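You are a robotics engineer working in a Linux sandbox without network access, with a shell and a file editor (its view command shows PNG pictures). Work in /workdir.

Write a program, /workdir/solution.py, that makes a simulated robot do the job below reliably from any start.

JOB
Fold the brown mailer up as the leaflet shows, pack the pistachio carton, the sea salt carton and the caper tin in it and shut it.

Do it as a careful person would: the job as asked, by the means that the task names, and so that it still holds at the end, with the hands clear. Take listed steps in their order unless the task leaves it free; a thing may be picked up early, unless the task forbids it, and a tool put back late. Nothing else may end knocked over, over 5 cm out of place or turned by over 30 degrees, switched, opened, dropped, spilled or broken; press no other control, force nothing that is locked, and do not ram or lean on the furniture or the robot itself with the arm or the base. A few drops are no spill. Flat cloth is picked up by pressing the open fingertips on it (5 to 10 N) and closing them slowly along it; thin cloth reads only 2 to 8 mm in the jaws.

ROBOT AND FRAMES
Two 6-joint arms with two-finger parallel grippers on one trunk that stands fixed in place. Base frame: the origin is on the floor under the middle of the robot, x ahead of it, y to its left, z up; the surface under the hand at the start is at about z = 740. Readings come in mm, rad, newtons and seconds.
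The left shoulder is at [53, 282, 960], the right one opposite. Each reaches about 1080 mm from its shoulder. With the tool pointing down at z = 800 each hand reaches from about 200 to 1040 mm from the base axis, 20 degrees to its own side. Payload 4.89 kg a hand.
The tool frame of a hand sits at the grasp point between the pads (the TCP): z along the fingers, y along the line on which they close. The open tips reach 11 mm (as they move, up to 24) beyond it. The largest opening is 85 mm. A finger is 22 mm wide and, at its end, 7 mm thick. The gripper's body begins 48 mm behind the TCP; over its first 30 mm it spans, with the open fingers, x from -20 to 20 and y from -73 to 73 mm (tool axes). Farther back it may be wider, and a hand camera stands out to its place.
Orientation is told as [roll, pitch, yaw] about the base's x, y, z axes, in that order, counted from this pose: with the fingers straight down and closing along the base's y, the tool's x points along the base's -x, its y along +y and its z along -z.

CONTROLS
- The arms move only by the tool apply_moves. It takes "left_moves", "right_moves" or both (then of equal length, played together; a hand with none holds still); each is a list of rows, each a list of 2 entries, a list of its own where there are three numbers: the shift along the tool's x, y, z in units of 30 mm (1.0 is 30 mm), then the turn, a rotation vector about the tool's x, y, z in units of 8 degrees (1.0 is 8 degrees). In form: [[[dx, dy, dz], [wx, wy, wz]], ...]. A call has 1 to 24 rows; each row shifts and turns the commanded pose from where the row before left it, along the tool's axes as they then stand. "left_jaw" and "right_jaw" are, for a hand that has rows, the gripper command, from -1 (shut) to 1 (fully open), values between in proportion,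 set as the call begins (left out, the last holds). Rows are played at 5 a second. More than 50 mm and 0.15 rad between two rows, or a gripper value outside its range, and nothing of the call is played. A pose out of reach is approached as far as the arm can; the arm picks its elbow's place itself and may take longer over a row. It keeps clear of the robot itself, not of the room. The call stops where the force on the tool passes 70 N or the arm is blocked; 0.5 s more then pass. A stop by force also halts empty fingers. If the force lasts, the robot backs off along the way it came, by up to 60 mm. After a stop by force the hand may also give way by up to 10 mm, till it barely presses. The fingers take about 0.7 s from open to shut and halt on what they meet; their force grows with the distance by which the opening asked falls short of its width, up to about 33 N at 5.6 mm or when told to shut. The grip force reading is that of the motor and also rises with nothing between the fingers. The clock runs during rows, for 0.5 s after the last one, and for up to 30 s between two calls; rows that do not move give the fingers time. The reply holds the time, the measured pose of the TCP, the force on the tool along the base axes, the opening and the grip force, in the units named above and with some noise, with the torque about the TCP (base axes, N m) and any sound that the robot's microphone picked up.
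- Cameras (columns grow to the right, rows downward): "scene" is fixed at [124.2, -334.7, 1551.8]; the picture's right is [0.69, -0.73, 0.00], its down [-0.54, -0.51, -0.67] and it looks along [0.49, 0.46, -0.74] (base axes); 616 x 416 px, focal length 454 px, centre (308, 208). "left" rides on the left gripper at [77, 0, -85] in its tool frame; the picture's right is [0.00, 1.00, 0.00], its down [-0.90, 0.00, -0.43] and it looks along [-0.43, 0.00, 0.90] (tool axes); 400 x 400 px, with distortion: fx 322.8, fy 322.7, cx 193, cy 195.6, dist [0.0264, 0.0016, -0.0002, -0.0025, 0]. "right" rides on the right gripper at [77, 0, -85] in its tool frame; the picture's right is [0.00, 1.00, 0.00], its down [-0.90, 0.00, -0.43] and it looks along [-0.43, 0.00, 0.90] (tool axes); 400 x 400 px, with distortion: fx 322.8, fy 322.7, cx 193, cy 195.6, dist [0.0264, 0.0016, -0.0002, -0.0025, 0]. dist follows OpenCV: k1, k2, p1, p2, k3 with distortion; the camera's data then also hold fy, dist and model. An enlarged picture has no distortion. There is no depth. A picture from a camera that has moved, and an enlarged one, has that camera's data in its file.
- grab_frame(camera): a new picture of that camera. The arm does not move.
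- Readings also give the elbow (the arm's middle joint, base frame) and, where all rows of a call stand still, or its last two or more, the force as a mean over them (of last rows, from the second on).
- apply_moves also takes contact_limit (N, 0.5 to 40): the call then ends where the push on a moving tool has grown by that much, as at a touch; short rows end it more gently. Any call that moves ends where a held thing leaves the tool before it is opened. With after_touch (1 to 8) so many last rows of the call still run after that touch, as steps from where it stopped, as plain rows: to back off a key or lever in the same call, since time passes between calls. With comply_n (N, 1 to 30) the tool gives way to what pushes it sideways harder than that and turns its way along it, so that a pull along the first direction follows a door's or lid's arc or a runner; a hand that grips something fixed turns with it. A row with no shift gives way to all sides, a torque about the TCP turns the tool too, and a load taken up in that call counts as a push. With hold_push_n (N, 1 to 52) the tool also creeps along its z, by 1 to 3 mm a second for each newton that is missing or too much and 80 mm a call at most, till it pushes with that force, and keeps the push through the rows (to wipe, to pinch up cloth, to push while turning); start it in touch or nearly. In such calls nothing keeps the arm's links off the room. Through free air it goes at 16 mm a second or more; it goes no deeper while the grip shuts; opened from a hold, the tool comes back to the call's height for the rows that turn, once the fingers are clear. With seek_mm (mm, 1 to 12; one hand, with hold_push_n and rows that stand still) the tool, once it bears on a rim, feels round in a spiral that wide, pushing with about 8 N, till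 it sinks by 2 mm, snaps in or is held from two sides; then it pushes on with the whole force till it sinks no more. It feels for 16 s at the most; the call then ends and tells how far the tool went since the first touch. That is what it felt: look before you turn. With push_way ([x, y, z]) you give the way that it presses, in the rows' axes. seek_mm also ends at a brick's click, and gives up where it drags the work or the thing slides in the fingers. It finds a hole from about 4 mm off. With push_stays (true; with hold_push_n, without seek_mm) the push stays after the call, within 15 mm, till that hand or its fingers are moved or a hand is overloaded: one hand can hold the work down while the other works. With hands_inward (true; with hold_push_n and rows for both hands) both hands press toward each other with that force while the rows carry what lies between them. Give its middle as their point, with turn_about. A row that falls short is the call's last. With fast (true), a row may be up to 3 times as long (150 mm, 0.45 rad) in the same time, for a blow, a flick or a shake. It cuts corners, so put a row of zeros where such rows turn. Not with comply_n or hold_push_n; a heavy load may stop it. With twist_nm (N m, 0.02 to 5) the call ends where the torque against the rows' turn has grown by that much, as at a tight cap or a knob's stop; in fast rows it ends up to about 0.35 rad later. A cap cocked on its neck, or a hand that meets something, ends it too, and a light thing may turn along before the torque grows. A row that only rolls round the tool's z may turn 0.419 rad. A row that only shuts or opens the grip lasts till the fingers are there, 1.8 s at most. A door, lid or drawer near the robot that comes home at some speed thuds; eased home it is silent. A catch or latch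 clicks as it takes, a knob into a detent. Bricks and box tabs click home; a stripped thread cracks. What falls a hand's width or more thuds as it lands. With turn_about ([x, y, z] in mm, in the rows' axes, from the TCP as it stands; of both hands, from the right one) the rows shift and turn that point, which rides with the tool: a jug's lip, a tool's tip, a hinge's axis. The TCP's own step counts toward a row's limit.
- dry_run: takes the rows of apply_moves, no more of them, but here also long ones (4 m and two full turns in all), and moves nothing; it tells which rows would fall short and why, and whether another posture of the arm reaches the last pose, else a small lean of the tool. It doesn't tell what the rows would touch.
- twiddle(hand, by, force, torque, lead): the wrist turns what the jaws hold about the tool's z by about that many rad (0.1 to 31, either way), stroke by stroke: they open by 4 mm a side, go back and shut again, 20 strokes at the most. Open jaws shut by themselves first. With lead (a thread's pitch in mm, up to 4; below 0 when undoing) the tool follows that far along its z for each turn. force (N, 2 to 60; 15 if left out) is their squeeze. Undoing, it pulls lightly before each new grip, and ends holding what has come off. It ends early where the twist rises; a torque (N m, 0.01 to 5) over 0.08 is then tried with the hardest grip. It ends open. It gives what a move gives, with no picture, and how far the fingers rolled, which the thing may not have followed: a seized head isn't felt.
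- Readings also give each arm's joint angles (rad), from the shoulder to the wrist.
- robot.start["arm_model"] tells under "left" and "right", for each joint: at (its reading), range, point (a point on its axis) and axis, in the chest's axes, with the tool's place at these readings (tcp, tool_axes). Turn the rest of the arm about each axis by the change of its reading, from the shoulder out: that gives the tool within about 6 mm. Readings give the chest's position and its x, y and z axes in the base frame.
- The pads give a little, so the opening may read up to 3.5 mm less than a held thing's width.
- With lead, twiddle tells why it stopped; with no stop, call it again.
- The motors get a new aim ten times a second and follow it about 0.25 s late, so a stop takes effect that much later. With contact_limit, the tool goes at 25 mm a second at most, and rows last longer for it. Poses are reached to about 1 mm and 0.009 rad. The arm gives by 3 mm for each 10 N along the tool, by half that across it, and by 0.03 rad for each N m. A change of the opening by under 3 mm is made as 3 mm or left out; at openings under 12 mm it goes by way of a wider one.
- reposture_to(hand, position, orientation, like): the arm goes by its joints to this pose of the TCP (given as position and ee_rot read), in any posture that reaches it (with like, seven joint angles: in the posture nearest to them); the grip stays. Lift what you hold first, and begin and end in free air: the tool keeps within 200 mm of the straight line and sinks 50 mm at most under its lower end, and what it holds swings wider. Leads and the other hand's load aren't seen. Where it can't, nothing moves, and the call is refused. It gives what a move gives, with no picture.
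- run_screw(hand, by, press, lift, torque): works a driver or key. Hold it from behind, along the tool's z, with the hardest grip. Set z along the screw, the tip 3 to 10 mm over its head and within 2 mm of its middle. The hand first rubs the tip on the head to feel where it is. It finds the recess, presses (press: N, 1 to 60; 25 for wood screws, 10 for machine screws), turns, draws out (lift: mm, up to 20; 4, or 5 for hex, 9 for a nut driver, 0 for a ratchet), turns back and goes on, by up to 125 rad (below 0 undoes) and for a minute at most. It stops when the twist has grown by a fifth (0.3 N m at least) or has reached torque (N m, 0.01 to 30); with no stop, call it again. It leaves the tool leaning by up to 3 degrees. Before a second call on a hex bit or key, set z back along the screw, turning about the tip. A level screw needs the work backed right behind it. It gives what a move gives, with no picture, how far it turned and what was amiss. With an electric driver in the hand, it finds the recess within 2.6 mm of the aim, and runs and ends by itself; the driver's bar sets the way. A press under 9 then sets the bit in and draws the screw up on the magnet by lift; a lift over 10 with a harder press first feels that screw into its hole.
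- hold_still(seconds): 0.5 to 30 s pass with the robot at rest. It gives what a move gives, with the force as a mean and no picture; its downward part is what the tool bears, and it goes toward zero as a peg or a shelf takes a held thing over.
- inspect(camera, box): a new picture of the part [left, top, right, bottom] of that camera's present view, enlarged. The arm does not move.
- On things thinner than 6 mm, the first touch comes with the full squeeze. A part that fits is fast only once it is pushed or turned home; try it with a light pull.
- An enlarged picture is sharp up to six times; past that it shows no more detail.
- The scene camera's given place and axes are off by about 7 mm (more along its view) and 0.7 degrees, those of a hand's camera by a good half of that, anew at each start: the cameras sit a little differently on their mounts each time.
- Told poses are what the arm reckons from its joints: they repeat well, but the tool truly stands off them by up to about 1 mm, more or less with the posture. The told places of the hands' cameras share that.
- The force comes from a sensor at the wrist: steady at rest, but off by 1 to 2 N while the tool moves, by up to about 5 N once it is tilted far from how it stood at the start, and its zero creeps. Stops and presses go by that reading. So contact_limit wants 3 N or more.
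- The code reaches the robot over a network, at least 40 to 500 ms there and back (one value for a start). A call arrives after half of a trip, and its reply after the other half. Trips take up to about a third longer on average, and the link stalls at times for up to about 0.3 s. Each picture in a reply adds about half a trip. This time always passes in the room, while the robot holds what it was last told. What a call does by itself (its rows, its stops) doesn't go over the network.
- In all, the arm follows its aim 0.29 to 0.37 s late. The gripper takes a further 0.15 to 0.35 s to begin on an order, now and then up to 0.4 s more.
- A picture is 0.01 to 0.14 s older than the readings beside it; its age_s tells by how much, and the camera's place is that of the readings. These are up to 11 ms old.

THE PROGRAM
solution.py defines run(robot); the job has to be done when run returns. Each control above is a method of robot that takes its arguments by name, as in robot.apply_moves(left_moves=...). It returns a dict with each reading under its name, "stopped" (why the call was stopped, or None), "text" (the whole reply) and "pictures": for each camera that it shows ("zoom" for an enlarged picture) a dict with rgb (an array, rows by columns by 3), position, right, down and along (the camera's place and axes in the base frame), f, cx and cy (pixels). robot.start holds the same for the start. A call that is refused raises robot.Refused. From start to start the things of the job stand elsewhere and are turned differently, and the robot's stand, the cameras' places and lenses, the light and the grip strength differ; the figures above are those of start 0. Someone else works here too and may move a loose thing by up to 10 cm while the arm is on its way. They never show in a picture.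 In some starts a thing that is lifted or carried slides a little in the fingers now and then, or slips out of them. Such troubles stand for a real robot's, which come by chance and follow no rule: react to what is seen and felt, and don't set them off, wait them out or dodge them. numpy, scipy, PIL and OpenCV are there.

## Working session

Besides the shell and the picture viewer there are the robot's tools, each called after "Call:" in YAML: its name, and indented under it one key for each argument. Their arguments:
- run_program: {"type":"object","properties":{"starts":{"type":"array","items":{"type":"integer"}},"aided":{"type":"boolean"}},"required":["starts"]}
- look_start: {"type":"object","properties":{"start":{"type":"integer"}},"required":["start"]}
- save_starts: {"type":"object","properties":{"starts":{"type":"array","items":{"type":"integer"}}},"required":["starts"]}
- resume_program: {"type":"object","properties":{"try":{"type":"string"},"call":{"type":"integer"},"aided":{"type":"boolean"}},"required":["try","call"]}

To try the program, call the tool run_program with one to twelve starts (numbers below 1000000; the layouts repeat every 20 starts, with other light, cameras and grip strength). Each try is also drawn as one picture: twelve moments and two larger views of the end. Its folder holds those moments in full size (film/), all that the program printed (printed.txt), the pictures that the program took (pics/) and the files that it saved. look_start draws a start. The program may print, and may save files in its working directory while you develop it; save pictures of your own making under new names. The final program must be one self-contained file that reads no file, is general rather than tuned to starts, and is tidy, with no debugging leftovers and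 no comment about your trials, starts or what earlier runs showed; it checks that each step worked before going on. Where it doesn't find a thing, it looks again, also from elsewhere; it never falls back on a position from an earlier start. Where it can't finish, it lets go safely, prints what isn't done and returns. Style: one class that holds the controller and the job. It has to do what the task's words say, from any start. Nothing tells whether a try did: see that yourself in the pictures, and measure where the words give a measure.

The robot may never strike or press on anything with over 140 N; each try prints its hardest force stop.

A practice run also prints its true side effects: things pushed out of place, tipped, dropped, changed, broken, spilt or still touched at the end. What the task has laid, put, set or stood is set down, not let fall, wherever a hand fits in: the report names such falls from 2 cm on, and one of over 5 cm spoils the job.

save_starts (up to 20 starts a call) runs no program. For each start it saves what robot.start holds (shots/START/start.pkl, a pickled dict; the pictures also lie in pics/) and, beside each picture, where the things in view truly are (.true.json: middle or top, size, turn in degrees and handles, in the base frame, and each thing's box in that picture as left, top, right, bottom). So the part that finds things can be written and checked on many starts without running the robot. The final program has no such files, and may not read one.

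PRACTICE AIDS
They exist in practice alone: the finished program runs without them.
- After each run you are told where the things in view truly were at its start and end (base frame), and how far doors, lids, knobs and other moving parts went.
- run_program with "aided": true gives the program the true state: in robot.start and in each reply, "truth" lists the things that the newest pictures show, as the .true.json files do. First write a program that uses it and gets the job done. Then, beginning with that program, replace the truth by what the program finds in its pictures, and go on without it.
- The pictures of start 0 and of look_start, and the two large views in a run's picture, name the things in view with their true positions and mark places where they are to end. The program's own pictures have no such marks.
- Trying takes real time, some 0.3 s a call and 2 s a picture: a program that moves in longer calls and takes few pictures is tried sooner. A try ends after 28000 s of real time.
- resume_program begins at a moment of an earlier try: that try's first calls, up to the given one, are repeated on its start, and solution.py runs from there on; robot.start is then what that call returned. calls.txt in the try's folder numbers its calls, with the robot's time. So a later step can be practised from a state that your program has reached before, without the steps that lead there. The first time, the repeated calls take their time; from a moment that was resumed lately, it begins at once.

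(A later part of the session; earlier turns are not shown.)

Call:
run_program:
  starts: [16,7,2,11,4]
  aided: true

```text
start 16: the program ran to its end; ended at 18 s after 14 calls; force stops 0; side effects: none; picture: runs/026_start16/film.png
truly, at the start (base frame, mm): brown mailer middle [429.0, 128.0, 741.0], turned -86.0 degrees; pistachio carton middle [285.0, -318.0, 759.0], turned -84.0 degrees; brown mailer inside top [433.0, 129.0, 743.0], turned -86.0 degrees; sea salt carton middle [364.0, -305.0, 758.0], turned -81.0 degrees; caper tin middle [448.0, -292.0, 758.0], turned -81.0 degrees; brown mailer back wall middle [527.0, 135.0, 741.0], turned to -0.0 degrees (shut 90.0, open 0.0); brown mailer lid middle [623.0, 142.0, 741.0], turned to 0.0 degrees (shut 90.0, open 0.0); brown mailer right back ear middle [535.0, 7.0, 741.0], turned to 0.0 degrees (shut 90.0, open 0.0); brown mailer right lid wing middle [632.0, 25.0, 741.0], turned to 0.0 degrees (shut 90.0, open 0.0); brown mailer right outer wall middle [439.0, -9.0, 741.0], turned to 0.0 degrees (shut 90.0, open 0.0); brown mailer left back ear middle [517.0, 263.0, 741.0], turned to 0.0 degrees (shut 90.0, open 0.0); brown mailer tuck flap middle [716.0, 148.0, 741.0], turned to -0.0 degrees (shut 90.0, open 0.0); brown mailer left lid wing middle [616.0, 259.0, 741.0], turned to 0.0 degrees (shut 90.0, open 0.0); brown mailer right wall top middle [441.0, -46.0, 741.0], turned to 0.0 degrees (shut 90.0, open 0.0); red parts board middle [364.0, -305.0, 744.0], turned -81.0 degrees; brown mailer right inner wall middle [444.0, -83.0, 741.0], turned to 0.0 degrees (shut 90.0, open 0.0)
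truly, at the end (base frame, mm): brown mailer middle [429.0, 128.0, 741.0], turned -86.0 degrees; pistachio carton middle [285.0, -318.0, 759.0], turned -84.0 degrees; brown mailer inside top [433.0, 129.0, 743.0], turned -86.0 degrees; sea salt carton middle [364.0, -305.0, 758.0], turned -81.0 degrees; caper tin middle [448.0, -292.0, 758.0], turned -81.0 degrees; red parts board middle [364.0, -305.0, 744.0], turned -81.0 degrees; brown mailer right inner wall middle [444.0, -83.0, 741.0], turned to 0.0 degrees (shut 90.0, open 0.0); brown mailer right wall top middle [441.0, -46.0, 741.0], turned to 0.0 degrees (shut 90.0, open 0.0); brown mailer left outer wall middle [420.0, 266.0, 741.0], turned to 0.0 degrees (shut 90.0, open 0.0); brown mailer left wall top middle [417.0, 303.0, 741.0], turned to 0.0 degrees (shut 90.0, open 0.0); brown mailer left inner wall middle [415.0, 339.0, 741.0], turned to 0.0 degrees (shut 90.0, open 0.0); brown mailer left back ear middle [517.0, 263.0, 741.0], turned to 0.0 degrees (shut 90.0, open 0.0); brown mailer right outer wall middle [439.0, -9.0, 741.0], turned to 0.0 degrees (shut 90.0, open 0.0); brown mailer left front ear middle [324.0, 250.0, 741.0], turned to -0.0 degrees (shut 90.0, open 0.0); brown mailer right front ear middle [342.0, -7.0, 741.0], turned to -0.0 degrees (shut 90.0, open 0.0); brown mailer back wall middle [527.0, 135.0, 741.0], turned to -0.0 degrees (shut 90.0, open 0.0)
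truly, parts that move: brown mailer back wall turns from 90 (shut) to 0 (open) degrees: -0 at the start, -0 to -0 on the way, -0 at the end; brown mailer lid turns from 90 (shut) to 0 (open) degrees: 0 at the start, 0 to 0 on the way, 0 at the end; brown mailer right back ear turns from 90 (shut) to 0 (open) degrees: 0 at the start, 0 to 0 on the way, 0 at the end; brown mailer right lid wing turns from 90 (shut) to 0 (open) degrees: 0 at the start, 0 to 0 on the way, 0 at the end; brown mailer right outer wall turns from 90 (shut) to 0 (open) degrees: 0 at the start, 0 to 0 on the way, 0 at the end; brown mailer left back ear turns from 90 (shut) to 0 (open) degrees: 0 at the start, 0 to 0 on the way, 0 at the end; brown mailer tuck flap turns from 90 (shut) to 0 (open) degrees: -0 at the start, -0 to -0 on the way, -0 at the end; brown mailer left lid wing turns from 90 (shut) to 0 (open) degrees: 0 at the start, 0 to 0 on the way, 0 at the end

start 7: the program ran to its end; ended at 26 s after 19 calls; force stops 0; side effects: none; picture: runs/026_start7/film.png
truly, at the start (base frame, mm): brown mailer middle [459.0, 185.0, 741.0], turned -94.0 degrees; pistachio carton middle [478.0, -195.0, 759.0], turned -120.0 degrees; brown mailer inside top [463.0, 185.0, 743.0], turned -94.0 degrees; sea salt carton middle [550.0, -231.0, 758.0], turned -117.0 degrees; caper tin middle [626.0, -269.0, 758.0], turned -117.0 degrees; red parts board middle [550.0, -231.0, 744.0], turned -117.0 degrees; brown mailer left lid wing middle [662.0, 287.0, 741.0], turned to 0.0 degrees (shut 90.0, open 0.0); brown mailer lid middle [653.0, 170.0, 741.0], turned to 0.0 degrees (shut 90.0, open 0.0); brown mailer left back ear middle [565.0, 306.0, 741.0], turned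 to 0.0 degrees (shut 90.0, open 0.0); brown mailer back wall middle [557.0, 178.0, 741.0], turned to -0.0 degrees (shut 90.0, open 0.0); brown mailer tuck flap middle [745.0, 163.0, 741.0], turned to -0.0 degrees (shut 90.0, open 0.0); mailer leaflet middle [878.0, -10.0, 873.0], turned -100.0 degrees; brown mailer left outer wall middle [469.0, 322.0, 741.0], turned to 0.0 degrees (shut 90.0, open 0.0); brown mailer right lid wing middle [644.0, 53.0, 741.0], turned to 0.0 degrees (shut 90.0, open 0.0); brown mailer left wall top middle [472.0, 359.0, 741.0], turned to 0.0 degrees (shut 90.0, open 0.0); brown mailer right back ear middle [545.0, 49.0, 741.0], turned to 0.0 degrees (shut 90.0, open 0.0)
truly, at the end (base frame, mm): brown mailer middle [459.0, 185.0, 741.0], turned -94.0 degrees; pistachio carton middle [478.0, -195.0, 759.0], turned -120.0 degrees; brown mailer inside top [463.0, 185.0, 743.0], turned -94.0 degrees; sea salt carton middle [550.0, -231.0, 758.0], turned -117.0 degrees; caper tin middle [626.0, -269.0, 758.0], turned -117.0 degrees; red parts board middle [550.0, -231.0, 744.0], turned -117.0 degrees; brown mailer left outer wall middle [469.0, 322.0, 741.0], turned to 0.0 degrees (shut 90.0, open 0.0); brown mailer left wall top middle [472.0, 359.0, 741.0], turned to 0.0 degrees (shut 90.0, open 0.0); brown mailer left front ear middle [372.0, 321.0, 741.0], turned to -0.0 degrees (shut 90.0, open 0.0); brown mailer right inner wall middle [442.0, -26.0, 741.0], turned to 0.0 degrees (shut 90.0, open 0.0); brown mailer left inner wall middle [475.0, 396.0, 741.0], turned to 0.0 degrees (shut 90.0, open 0.0); brown mailer right lid wing middle [644.0, 53.0, 741.0], turned to 0.0 degrees (shut 90.0, open 0.0); mailer leaflet middle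 [878.0, -10.0, 873.0], turned -100.0 degrees; brown mailer left back ear middle [565.0, 306.0, 741.0], turned to 0.0 degrees (shut 90.0, open 0.0); brown mailer right back ear middle [545.0, 49.0, 741.0], turned to 0.0 degrees (shut 90.0, open 0.0); brown mailer front wall middle [361.0, 193.0, 741.0], turned to 0.0 degrees (shut 90.0, open 0.0)
truly, parts that move: brown mailer left lid wing turns from 90 (shut) to 0 (open) degrees: 0 at the start, 0 to 0 on the way, 0 at the end; brown mailer lid turns from 90 (shut) to 0 (open) degrees: 0 at the start, 0 to 0 on the way, 0 at the end; brown mailer left back ear turns from 90 (shut) to 0 (open) degrees: 0 at the start, 0 to 0 on the way, 0 at the end; brown mailer back wall turns from 90 (shut) to 0 (open) degrees: -0 at the start, -0 to -0 on the way, -0 at the end; brown mailer tuck flap turns from 90 (shut) to 0 (open) degrees: -0 at the start, -0 to -0 on the way, -0 at the end; brown mailer left outer wall turns from 90 (shut) to 0 (open) degrees: 0 at the start, 0 to 0 on the way, 0 at the end; brown mailer right lid wing turns from 90 (shut) to 0 (open) degrees: 0 at the start, 0 to 0 on the way, 0 at the end; brown mailer left wall top turns from 90 (shut) to 0 (open) degrees: 0 at the start, 0 to 0 on the way, 0 at the end

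start 2: the program ran to its end; ended at 21 s after 19 calls; force stops 0; side effects: none; picture: runs/026_start2/film.png
truly, at the start (base frame, mm): brown mailer middle [501.0, 102.0, 741.0], turned -97.0 degrees; pistachio carton middle [604.0, -171.0, 759.0], turned 152.0 degrees; brown mailer inside top [505.0, 101.0, 743.0], turned -97.0 degrees; sea salt carton middle [571.0, -243.0, 758.0], turned 155.0 degrees; caper tin middle [535.0, -321.0, 758.0], turned 155.0 degrees; brown mailer back wall middle [598.0, 89.0, 741.0], turned to -0.0 degrees (shut 90.0, open 0.0); red parts board middle [571.0, -243.0, 744.0], turned 155.0 degrees; brown mailer left back ear middle [613.0, 217.0, 741.0], turned to 0.0 degrees (shut 90.0, open 0.0); brown mailer left outer wall middle [518.0, 238.0, 741.0], turned to 0.0 degrees (shut 90.0, open 0.0); brown mailer front wall middle [404.0, 114.0, 741.0], turned to 0.0 degrees (shut 90.0, open 0.0); brown mailer lid middle [694.0, 77.0, 741.0], turned to 0.0 degrees (shut 90.0, open 0.0); brown mailer right back ear middle [581.0, -38.0, 741.0], turned to 0.0 degrees (shut 90.0, open 0.0); brown mailer right outer wall middle [484.0, -35.0, 741.0], turned to 0.0 degrees (shut 90.0, open 0.0); brown mailer left wall top middle [523.0, 275.0, 741.0], turned to 0.0 degrees (shut 90.0, open 0.0); brown mailer left lid wing middle [709.0, 194.0, 741.0], turned to 0.0 degrees (shut 90.0, open 0.0); brown mailer left front ear middle [421.0, 241.0, 741.0], turned to -0.0 degrees (shut 90.0, open 0.0)
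truly, at the end (base frame, mm): brown mailer middle [501.0, 102.0, 741.0], turned -97.0 degrees; pistachio carton middle [604.0, -171.0, 759.0], turned 152.0 degrees; brown mailer inside top [505.0, 101.0, 743.0], turned -97.0 degrees; sea salt carton middle [571.0, -243.0, 758.0], turned 155.0 degrees; caper tin middle [535.0, -321.0, 758.0], turned 155.0 degrees; red parts board middle [571.0, -243.0, 744.0], turned 155.0 degrees; brown mailer right inner wall middle [475.0, -108.0, 741.0], turned to 0.0 degrees (shut 90.0, open 0.0); brown mailer right wall top middle [479.0, -72.0, 741.0], turned to 0.0 degrees (shut 90.0, open 0.0); brown mailer right back ear middle [581.0, -38.0, 741.0], turned to 0.0 degrees (shut 90.0, open 0.0); brown mailer right lid wing middle [680.0, -39.0, 741.0], turned to 0.0 degrees (shut 90.0, open 0.0); brown mailer right outer wall middle [484.0, -35.0, 741.0], turned to 0.0 degrees (shut 90.0, open 0.0); brown mailer left outer wall middle [518.0, 238.0, 741.0], turned to 0.0 degrees (shut 90.0, open 0.0); brown mailer left front ear middle [421.0, 241.0, 741.0], turned to -0.0 degrees (shut 90.0, open 0.0); brown mailer left wall top middle [523.0, 275.0, 741.0], turned to 0.0 degrees (shut 90.0, open 0.0); brown mailer left inner wall middle [527.0, 312.0, 741.0], turned to 0.0 degrees (shut 90.0, open 0.0); brown mailer right front ear middle [389.0, -14.0, 741.0], turned to -0.0 degrees (shut 90.0, open 0.0)
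truly, parts that move: brown mailer back wall turns from 90 (shut) to 0 (open) degrees: -0 at the start, -0 to -0 on the way, -0 at the end; brown mailer left back ear turns from 90 (shut) to 0 (open) degrees: 0 at the start, 0 to 0 on the way, 0 at the end; brown mailer left outer wall turns from 90 (shut) to 0 (open) degrees: 0 at the start, 0 to 0 on the way, 0 at the end; brown mailer front wall turns from 90 (shut) to 0 (open) degrees: 0 at the start, 0 to 0 on the way, 0 at the end; brown mailer lid turns from 90 (shut) to 0 (open) degrees: 0 at the start, 0 to 0 on the way, 0 at the end; brown mailer right back ear turns from 90 (shut) to 0 (open) degrees: 0 at the start, 0 to 0 on the way, 0 at the end; brown mailer right outer wall turns from 90 (shut) to 0 (open) degrees: 0 at the start, 0 to 0 on the way, 0 at the end; brown mailer left wall top turns from 90 (shut) to 0 (open) degrees: 0 at the start, 0 to 0 on the way, 0 at the end

start 11: the program ran to its end; ended at 25 s after 20 calls; force stops 0; side effects: none; picture: runs/026_start11/film.png
truly, at the start (base frame, mm): brown mailer middle [406.0, 187.0, 741.0], turned -90.0 degrees; pistachio carton middle [340.0, -145.0, 759.0], turned -143.0 degrees; brown mailer inside top [410.0, 187.0, 743.0], turned -90.0 degrees; sea salt carton middle [392.0, -206.0, 758.0], turned -139.0 degrees; caper tin middle [447.0, -271.0, 758.0], turned -139.0 degrees; mailer leaflet middle [837.0, 299.0, 873.0], turned -77.0 degrees; brown mailer left lid wing middle [600.0, 306.0, 741.0], turned to 0.0 degrees (shut 90.0, open 0.0); brown mailer tuck flap middle [693.0, 189.0, 741.0], turned to -0.0 degrees (shut 90.0, open 0.0); brown mailer lid middle [600.0, 188.0, 741.0], turned to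 -0.0 degrees (shut 90.0, open 0.0); brown mailer left back ear middle [502.0, 317.0, 741.0], turned to 0.0 degrees (shut 90.0, open 0.0); red parts board middle [392.0, -206.0, 744.0], turned -139.0 degrees; brown mailer back wall middle [504.0, 188.0, 741.0], turned to -0.0 degrees (shut 90.0, open 0.0); brown mailer right lid wing middle [602.0, 71.0, 741.0], turned to 0.0 degrees (shut 90.0, open 0.0); vinegar cruet middle [525.0, -590.0, 785.0], turned 90.0 degrees; brown mailer left outer wall middle [405.0, 325.0, 741.0], turned to 0.0 degrees (shut 90.0, open 0.0); brown mailer left wall top middle [405.0, 362.0, 741.0], turned to 0.0 degrees (shut 90.0, open 0.0)
truly, at the end (base frame, mm): brown mailer middle [406.0, 187.0, 741.0], turned -90.0 degrees; pistachio carton middle [340.0, -145.0, 759.0], turned -143.0 degrees; brown mailer inside top [410.0, 187.0, 743.0], turned -90.0 degrees; sea salt carton middle [392.0, -206.0, 758.0], turned -139.0 degrees; caper tin middle [447.0, -271.0, 758.0], turned -139.0 degrees; red parts board middle [392.0, -206.0, 744.0], turned -139.0 degrees; brown mailer right inner wall middle [407.0, -24.0, 741.0], turned to 0.0 degrees (shut 90.0, open 0.0); brown mailer right wall top middle [407.0, 12.0, 741.0], turned to 0.0 degrees (shut 90.0, open 0.0); brown mailer left outer wall middle [405.0, 325.0, 741.0], turned to 0.0 degrees (shut 90.0, open 0.0); brown mailer left wall top middle [405.0, 362.0, 741.0], turned to 0.0 degrees (shut 90.0, open 0.0); brown mailer left back ear middle [502.0, 317.0, 741.0], turned to 0.0 degrees (shut 90.0, open 0.0); brown mailer left inner wall middle [405.0, 399.0, 741.0], turned to 0.0 degrees (shut 90.0, open 0.0); brown mailer right outer wall middle [406.0, 50.0, 741.0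], turned to 0.0 degrees (shut 90.0, open 0.0); brown mailer left front ear middle [308.0, 316.0, 741.0], turned to -0.0 degrees (shut 90.0, open 0.0); brown mailer right back ear middle [503.0, 59.0, 741.0], turned to 0.0 degrees (shut 90.0, open 0.0); salt shaker middle [445.0, -590.0, 771.0], turned 90.0 degrees
truly, parts that move: brown mailer left lid wing turns from 90 (shut) to 0 (open) degrees: 0 at the start, 0 to 0 on the way, 0 at the end; brown mailer tuck flap turns from 90 (shut) to 0 (open) degrees: -0 at the start, -0 to -0 on the way, -0 at the end; brown mailer lid turns from 90 (shut) to 0 (open) degrees: -0 at the start, -0 to -0 on the way, -0 at the end; brown mailer left back ear turns from 90 (shut) to 0 (open) degrees: 0 at the start, 0 to 0 on the way, 0 at the end; brown mailer back wall turns from 90 (shut) to 0 (open) degrees: -0 at the start, -0 to -0 on the way, -0 at the end; brown mailer right lid wing turns from 90 (shut) to 0 (open) degrees: 0 at the start, 0 to 0 on the way, 0 at the end; brown mailer left outer wall turns from 90 (shut) to 0 (open) degrees: 0 at the start, 0 to 0 on the way, 0 at the end; brown mailer left wall top turns from 90 (shut) to 0 (open) degrees: 0 at the start, 0 to 0 on the way, 0 at the end

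start 4: the program ran to its end; ended at 21 s after 21 calls; force stops 0; side effects: none; picture: runs/026_start4/film.png
truly, at the start (base frame, mm): brown mailer middle [471.0, 173.0, 741.0], turned 128.0 degrees; pistachio carton middle [517.0, -265.0, 759.0], turned -48.0 degrees; brown mailer inside top [468.0, 171.0, 743.0], turned 128.0 degrees; sea salt carton middle [573.0, -208.0, 758.0], turned -44.0 degrees; caper tin middle [632.0, -147.0, 758.0], turned -44.0 degrees; brown mailer front wall middle [549.0, 233.0, 741.0], turned to 0.0 degrees (shut 90.0, open 0.0); brown mailer left front ear middle [627.0, 131.0, 741.0], turned to -0.0 degrees (shut 90.0, open 0.0); red parts board middle [573.0, -208.0, 744.0], turned -44.0 degrees; brown mailer right front ear middle [469.0, 334.0, 741.0], turned to -0.0 degrees (shut 90.0, open 0.0); brown mailer left outer wall middle [556.0, 65.0, 741.0], turned to 0.0 degrees (shut 90.0, open 0.0); mailer leaflet middle [883.0, 284.0, 873.0], turned -95.0 degrees; brown mailer left wall top middle [579.0, 35.0, 741.0], turned to 0.0 degrees (shut 90.0, open 0.0); brown mailer right outer wall middle [387.0, 282.0, 741.0], turned to 0.0 degrees (shut 90.0, open 0.0); brown mailer left inner wall middle [601.0, 6.0, 741.0], turned to 0.0 degrees (shut 90.0, open 0.0); brown mailer back wall middle [394.0, 113.0, 741.0], turned to -0.0 degrees (shut 90.0, open 0.0); brown mailer left back ear middle [474.0, 12.0, 741.0], turned to 0.0 degrees (shut 90.0, open 0.0)
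truly, at the end (base frame, mm): brown mailer middle [471.0, 173.0, 741.0], turned 128.0 degrees; pistachio carton middle [517.0, -265.0, 759.0], turned -48.0 degrees; brown mailer inside top [468.0, 171.0, 743.0], turned 128.0 degrees; sea salt carton middle [573.0, -208.0, 758.0], turned -44.0 degrees; caper tin middle [632.0, -147.0, 758.0], turned -44.0 degrees; red parts board middle [573.0, -208.0, 744.0], turned -44.0 degrees; brown mailer left inner wall middle [601.0, 6.0, 741.0], turned to 0.0 degrees (shut 90.0, open 0.0); brown mailer left wall top middle [579.0, 35.0, 741.0], turned to 0.0 degrees (shut 90.0, open 0.0); brown mailer left outer wall middle [556.0, 65.0, 741.0], turned to 0.0 degrees (shut 90.0, open 0.0); brown mailer left back ear middle [474.0, 12.0, 741.0], turned to 0.0 degrees (shut 90.0, open 0.0); brown mailer left front ear middle [627.0, 131.0, 741.0], turned to -0.0 degrees (shut 90.0, open 0.0); brown mailer left lid wing middle [389.0, -39.0, 741.0], turned to 0.0 degrees (shut 90.0, open 0.0); brown mailer right outer wall middle [387.0, 282.0, 741.0], turned to 0.0 degrees (shut 90.0, open 0.0); brown mailer right front ear middle [469.0, 334.0, 741.0], turned to -0.0 degrees (shut 90.0, open 0.0); brown mailer right wall top middle [364.0, 311.0, 741.0], turned to 0.0 degrees (shut 90.0, open 0.0); brown mailer right inner wall middle [342.0, 340.0, 741.0], turned to 0.0 degrees (shut 90.0, open 0.0)
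truly, parts that move: brown mailer front wall turns from 90 (shut) to 0 (open) degrees: 0 at the start, 0 to 0 on the way, 0 at the end; brown mailer left front ear turns from 90 (shut) to 0 (open) degrees: -0 at the start, -0 to -0 on the way, -0 at the end; brown mailer right front ear turns from 90 (shut) to 0 (open) degrees: -0 at the start, -0 to -0 on the way, -0 at the end; brown mailer left outer wall turns from 90 (shut) to 0 (open) degrees: 0 at the start, 0 to 0 on the way, 0 at the end; brown mailer left wall top turns from 90 (shut) to 0 (open) degrees: 0 at the start, 0 to 0 on the way, 0 at the end; brown mailer right outer wall turns from 90 (shut) to 0 (open) degrees: 0 at the start, 0 to 0 on the way, 0 at the end; brown mailer left inner wall turns from 90 (shut) to 0 (open) degrees: 0 at the start, 0 to 0 on the way, 0 at the end; brown mailer back wall turns from 90 (shut) to 0 (open) degrees: -0 at the start, -0 to -0 on the way, -0 at the end
```

```bash
cd /workdir && for r in $(ls -d runs/* | tail -5); do echo $r; grep -v '^ *$' $r/printed.txt | cut -c1-420 | sed 's/  */ /g' | tail -8; done
```

```text
runs/026_start11
 x,y,_=p.good(n); p.move({'right':p.pose((max(x+25,400),y,150),(0,0),90 if x<450 else 89,85,frame=I)}); grab(n)
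 ~~~~~~^^^^^^^^^^^^^^^^^^^^^^^^^^^^^^^^^^^^^^^^^^^^^^^^^^^^^^^^^^^^^^^^^^^^^^^^^^^^^^
 File "solution.py", line 119, in move
 rows = rows[self.play(rows[:24], jaws):]
 ~~~~~~~~~^^^^^^^^^^^^^^^^^
 File "solution.py", line 136, in play
 raise Setback(why)
<run_path>.Setback: out of reach
runs/026_start16
 x,y,_=p.good(n); p.move({'right':p.pose((max(x+25,400),y,150),(0,0),90 if x<450 else 89,85,frame=I)}); grab(n)
 ~~~~~~^^^^^^^^^^^^^^^^^^^^^^^^^^^^^^^^^^^^^^^^^^^^^^^^^^^^^^^^^^^^^^^^^^^^^^^^^^^^^^
 File "solution.py", line 119, in move
 rows = rows[self.play(rows[:24], jaws):]
 ~~~~~~~~~^^^^^^^^^^^^^^^^^
 File "solution.py", line 136, in play
 raise Setback(why)
<run_path>.Setback: out of reach
runs/026_start2
 x,y,_=p.good(n); p.move({'right':p.pose((max(x+25,400),y,150),(0,0),90 if x<450 else 89,85,frame=I)}); grab(n)
 ~~~~~~^^^^^^^^^^^^^^^^^^^^^^^^^^^^^^^^^^^^^^^^^^^^^^^^^^^^^^^^^^^^^^^^^^^^^^^^^^^^^^
 File "solution.py", line 119, in move
 rows = rows[self.play(rows[:24], jaws):]
 ~~~~~~~~~^^^^^^^^^^^^^^^^^
 File "solution.py", line 136, in play
 raise Setback(why)
<run_path>.Setback: out of reach
runs/026_start4
look []; look []; look []; goods []; pistachio carton []; sea salt carton []; caper tin []; Traceback (most recent call last):
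 File "solution.py", line 509, in run
 try: job(p)
 ~~~^^^
 File "solution.py", line 529, in job
 if p.robot.all['brown mailer']['centre'][0]<435 and p.robot.all['brown mailer']['centre'][1]<135:
 ~~~~~~~~~~~^^^^^^^^^^^^^^^^
KeyError: 'brown mailer'
runs/026_start7
 x,y,_=p.good(n); p.move({'right':p.pose((max(x+25,400),y,150),(0,0),90 if x<450 else 89,85,frame=I)}); grab(n)
 ~~~~~~^^^^^^^^^^^^^^^^^^^^^^^^^^^^^^^^^^^^^^^^^^^^^^^^^^^^^^^^^^^^^^^^^^^^^^^^^^^^^^
 File "solution.py", line 119, in move
 rows = rows[self.play(rows[:24], jaws):]
 ~~~~~~~~~^^^^^^^^^^^^^^^^^
 File "solution.py", line 136, in play
 raise Setback(why)
<run_path>.Setback: out of reach
```

```bash
cd /workdir && ls && ls dev && wc -l dev/*.py
```

```text
dev
pics
runs
shots
solution.py
start0
tmp
aid.py
e1.py
e2.py
e3.py
j2.py
j3.py
j4.py
j5.py
j6.py
job.py
lib0.py
lj.py
loc.py
main.py
main_v1.py
mk.py
mont.py
out.sh
sim.py
   57 dev/aid.py
   24 dev/e1.py
   15 dev/e2.py
   19 dev/e3.py
   20 dev/j2.py
   10 dev/j3.py
    5 dev/j4.py
    2 dev/j5.py
   17 dev/j6.py
    9 dev/job.py
   92 dev/lib0.py
   10 dev/lj.py
   15 dev/loc.py
  455 dev/main.py
  455 dev/main_v1.py
    6 dev/mk.py
   11 dev/mont.py
  224 dev/sim.py
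 1446 total
```

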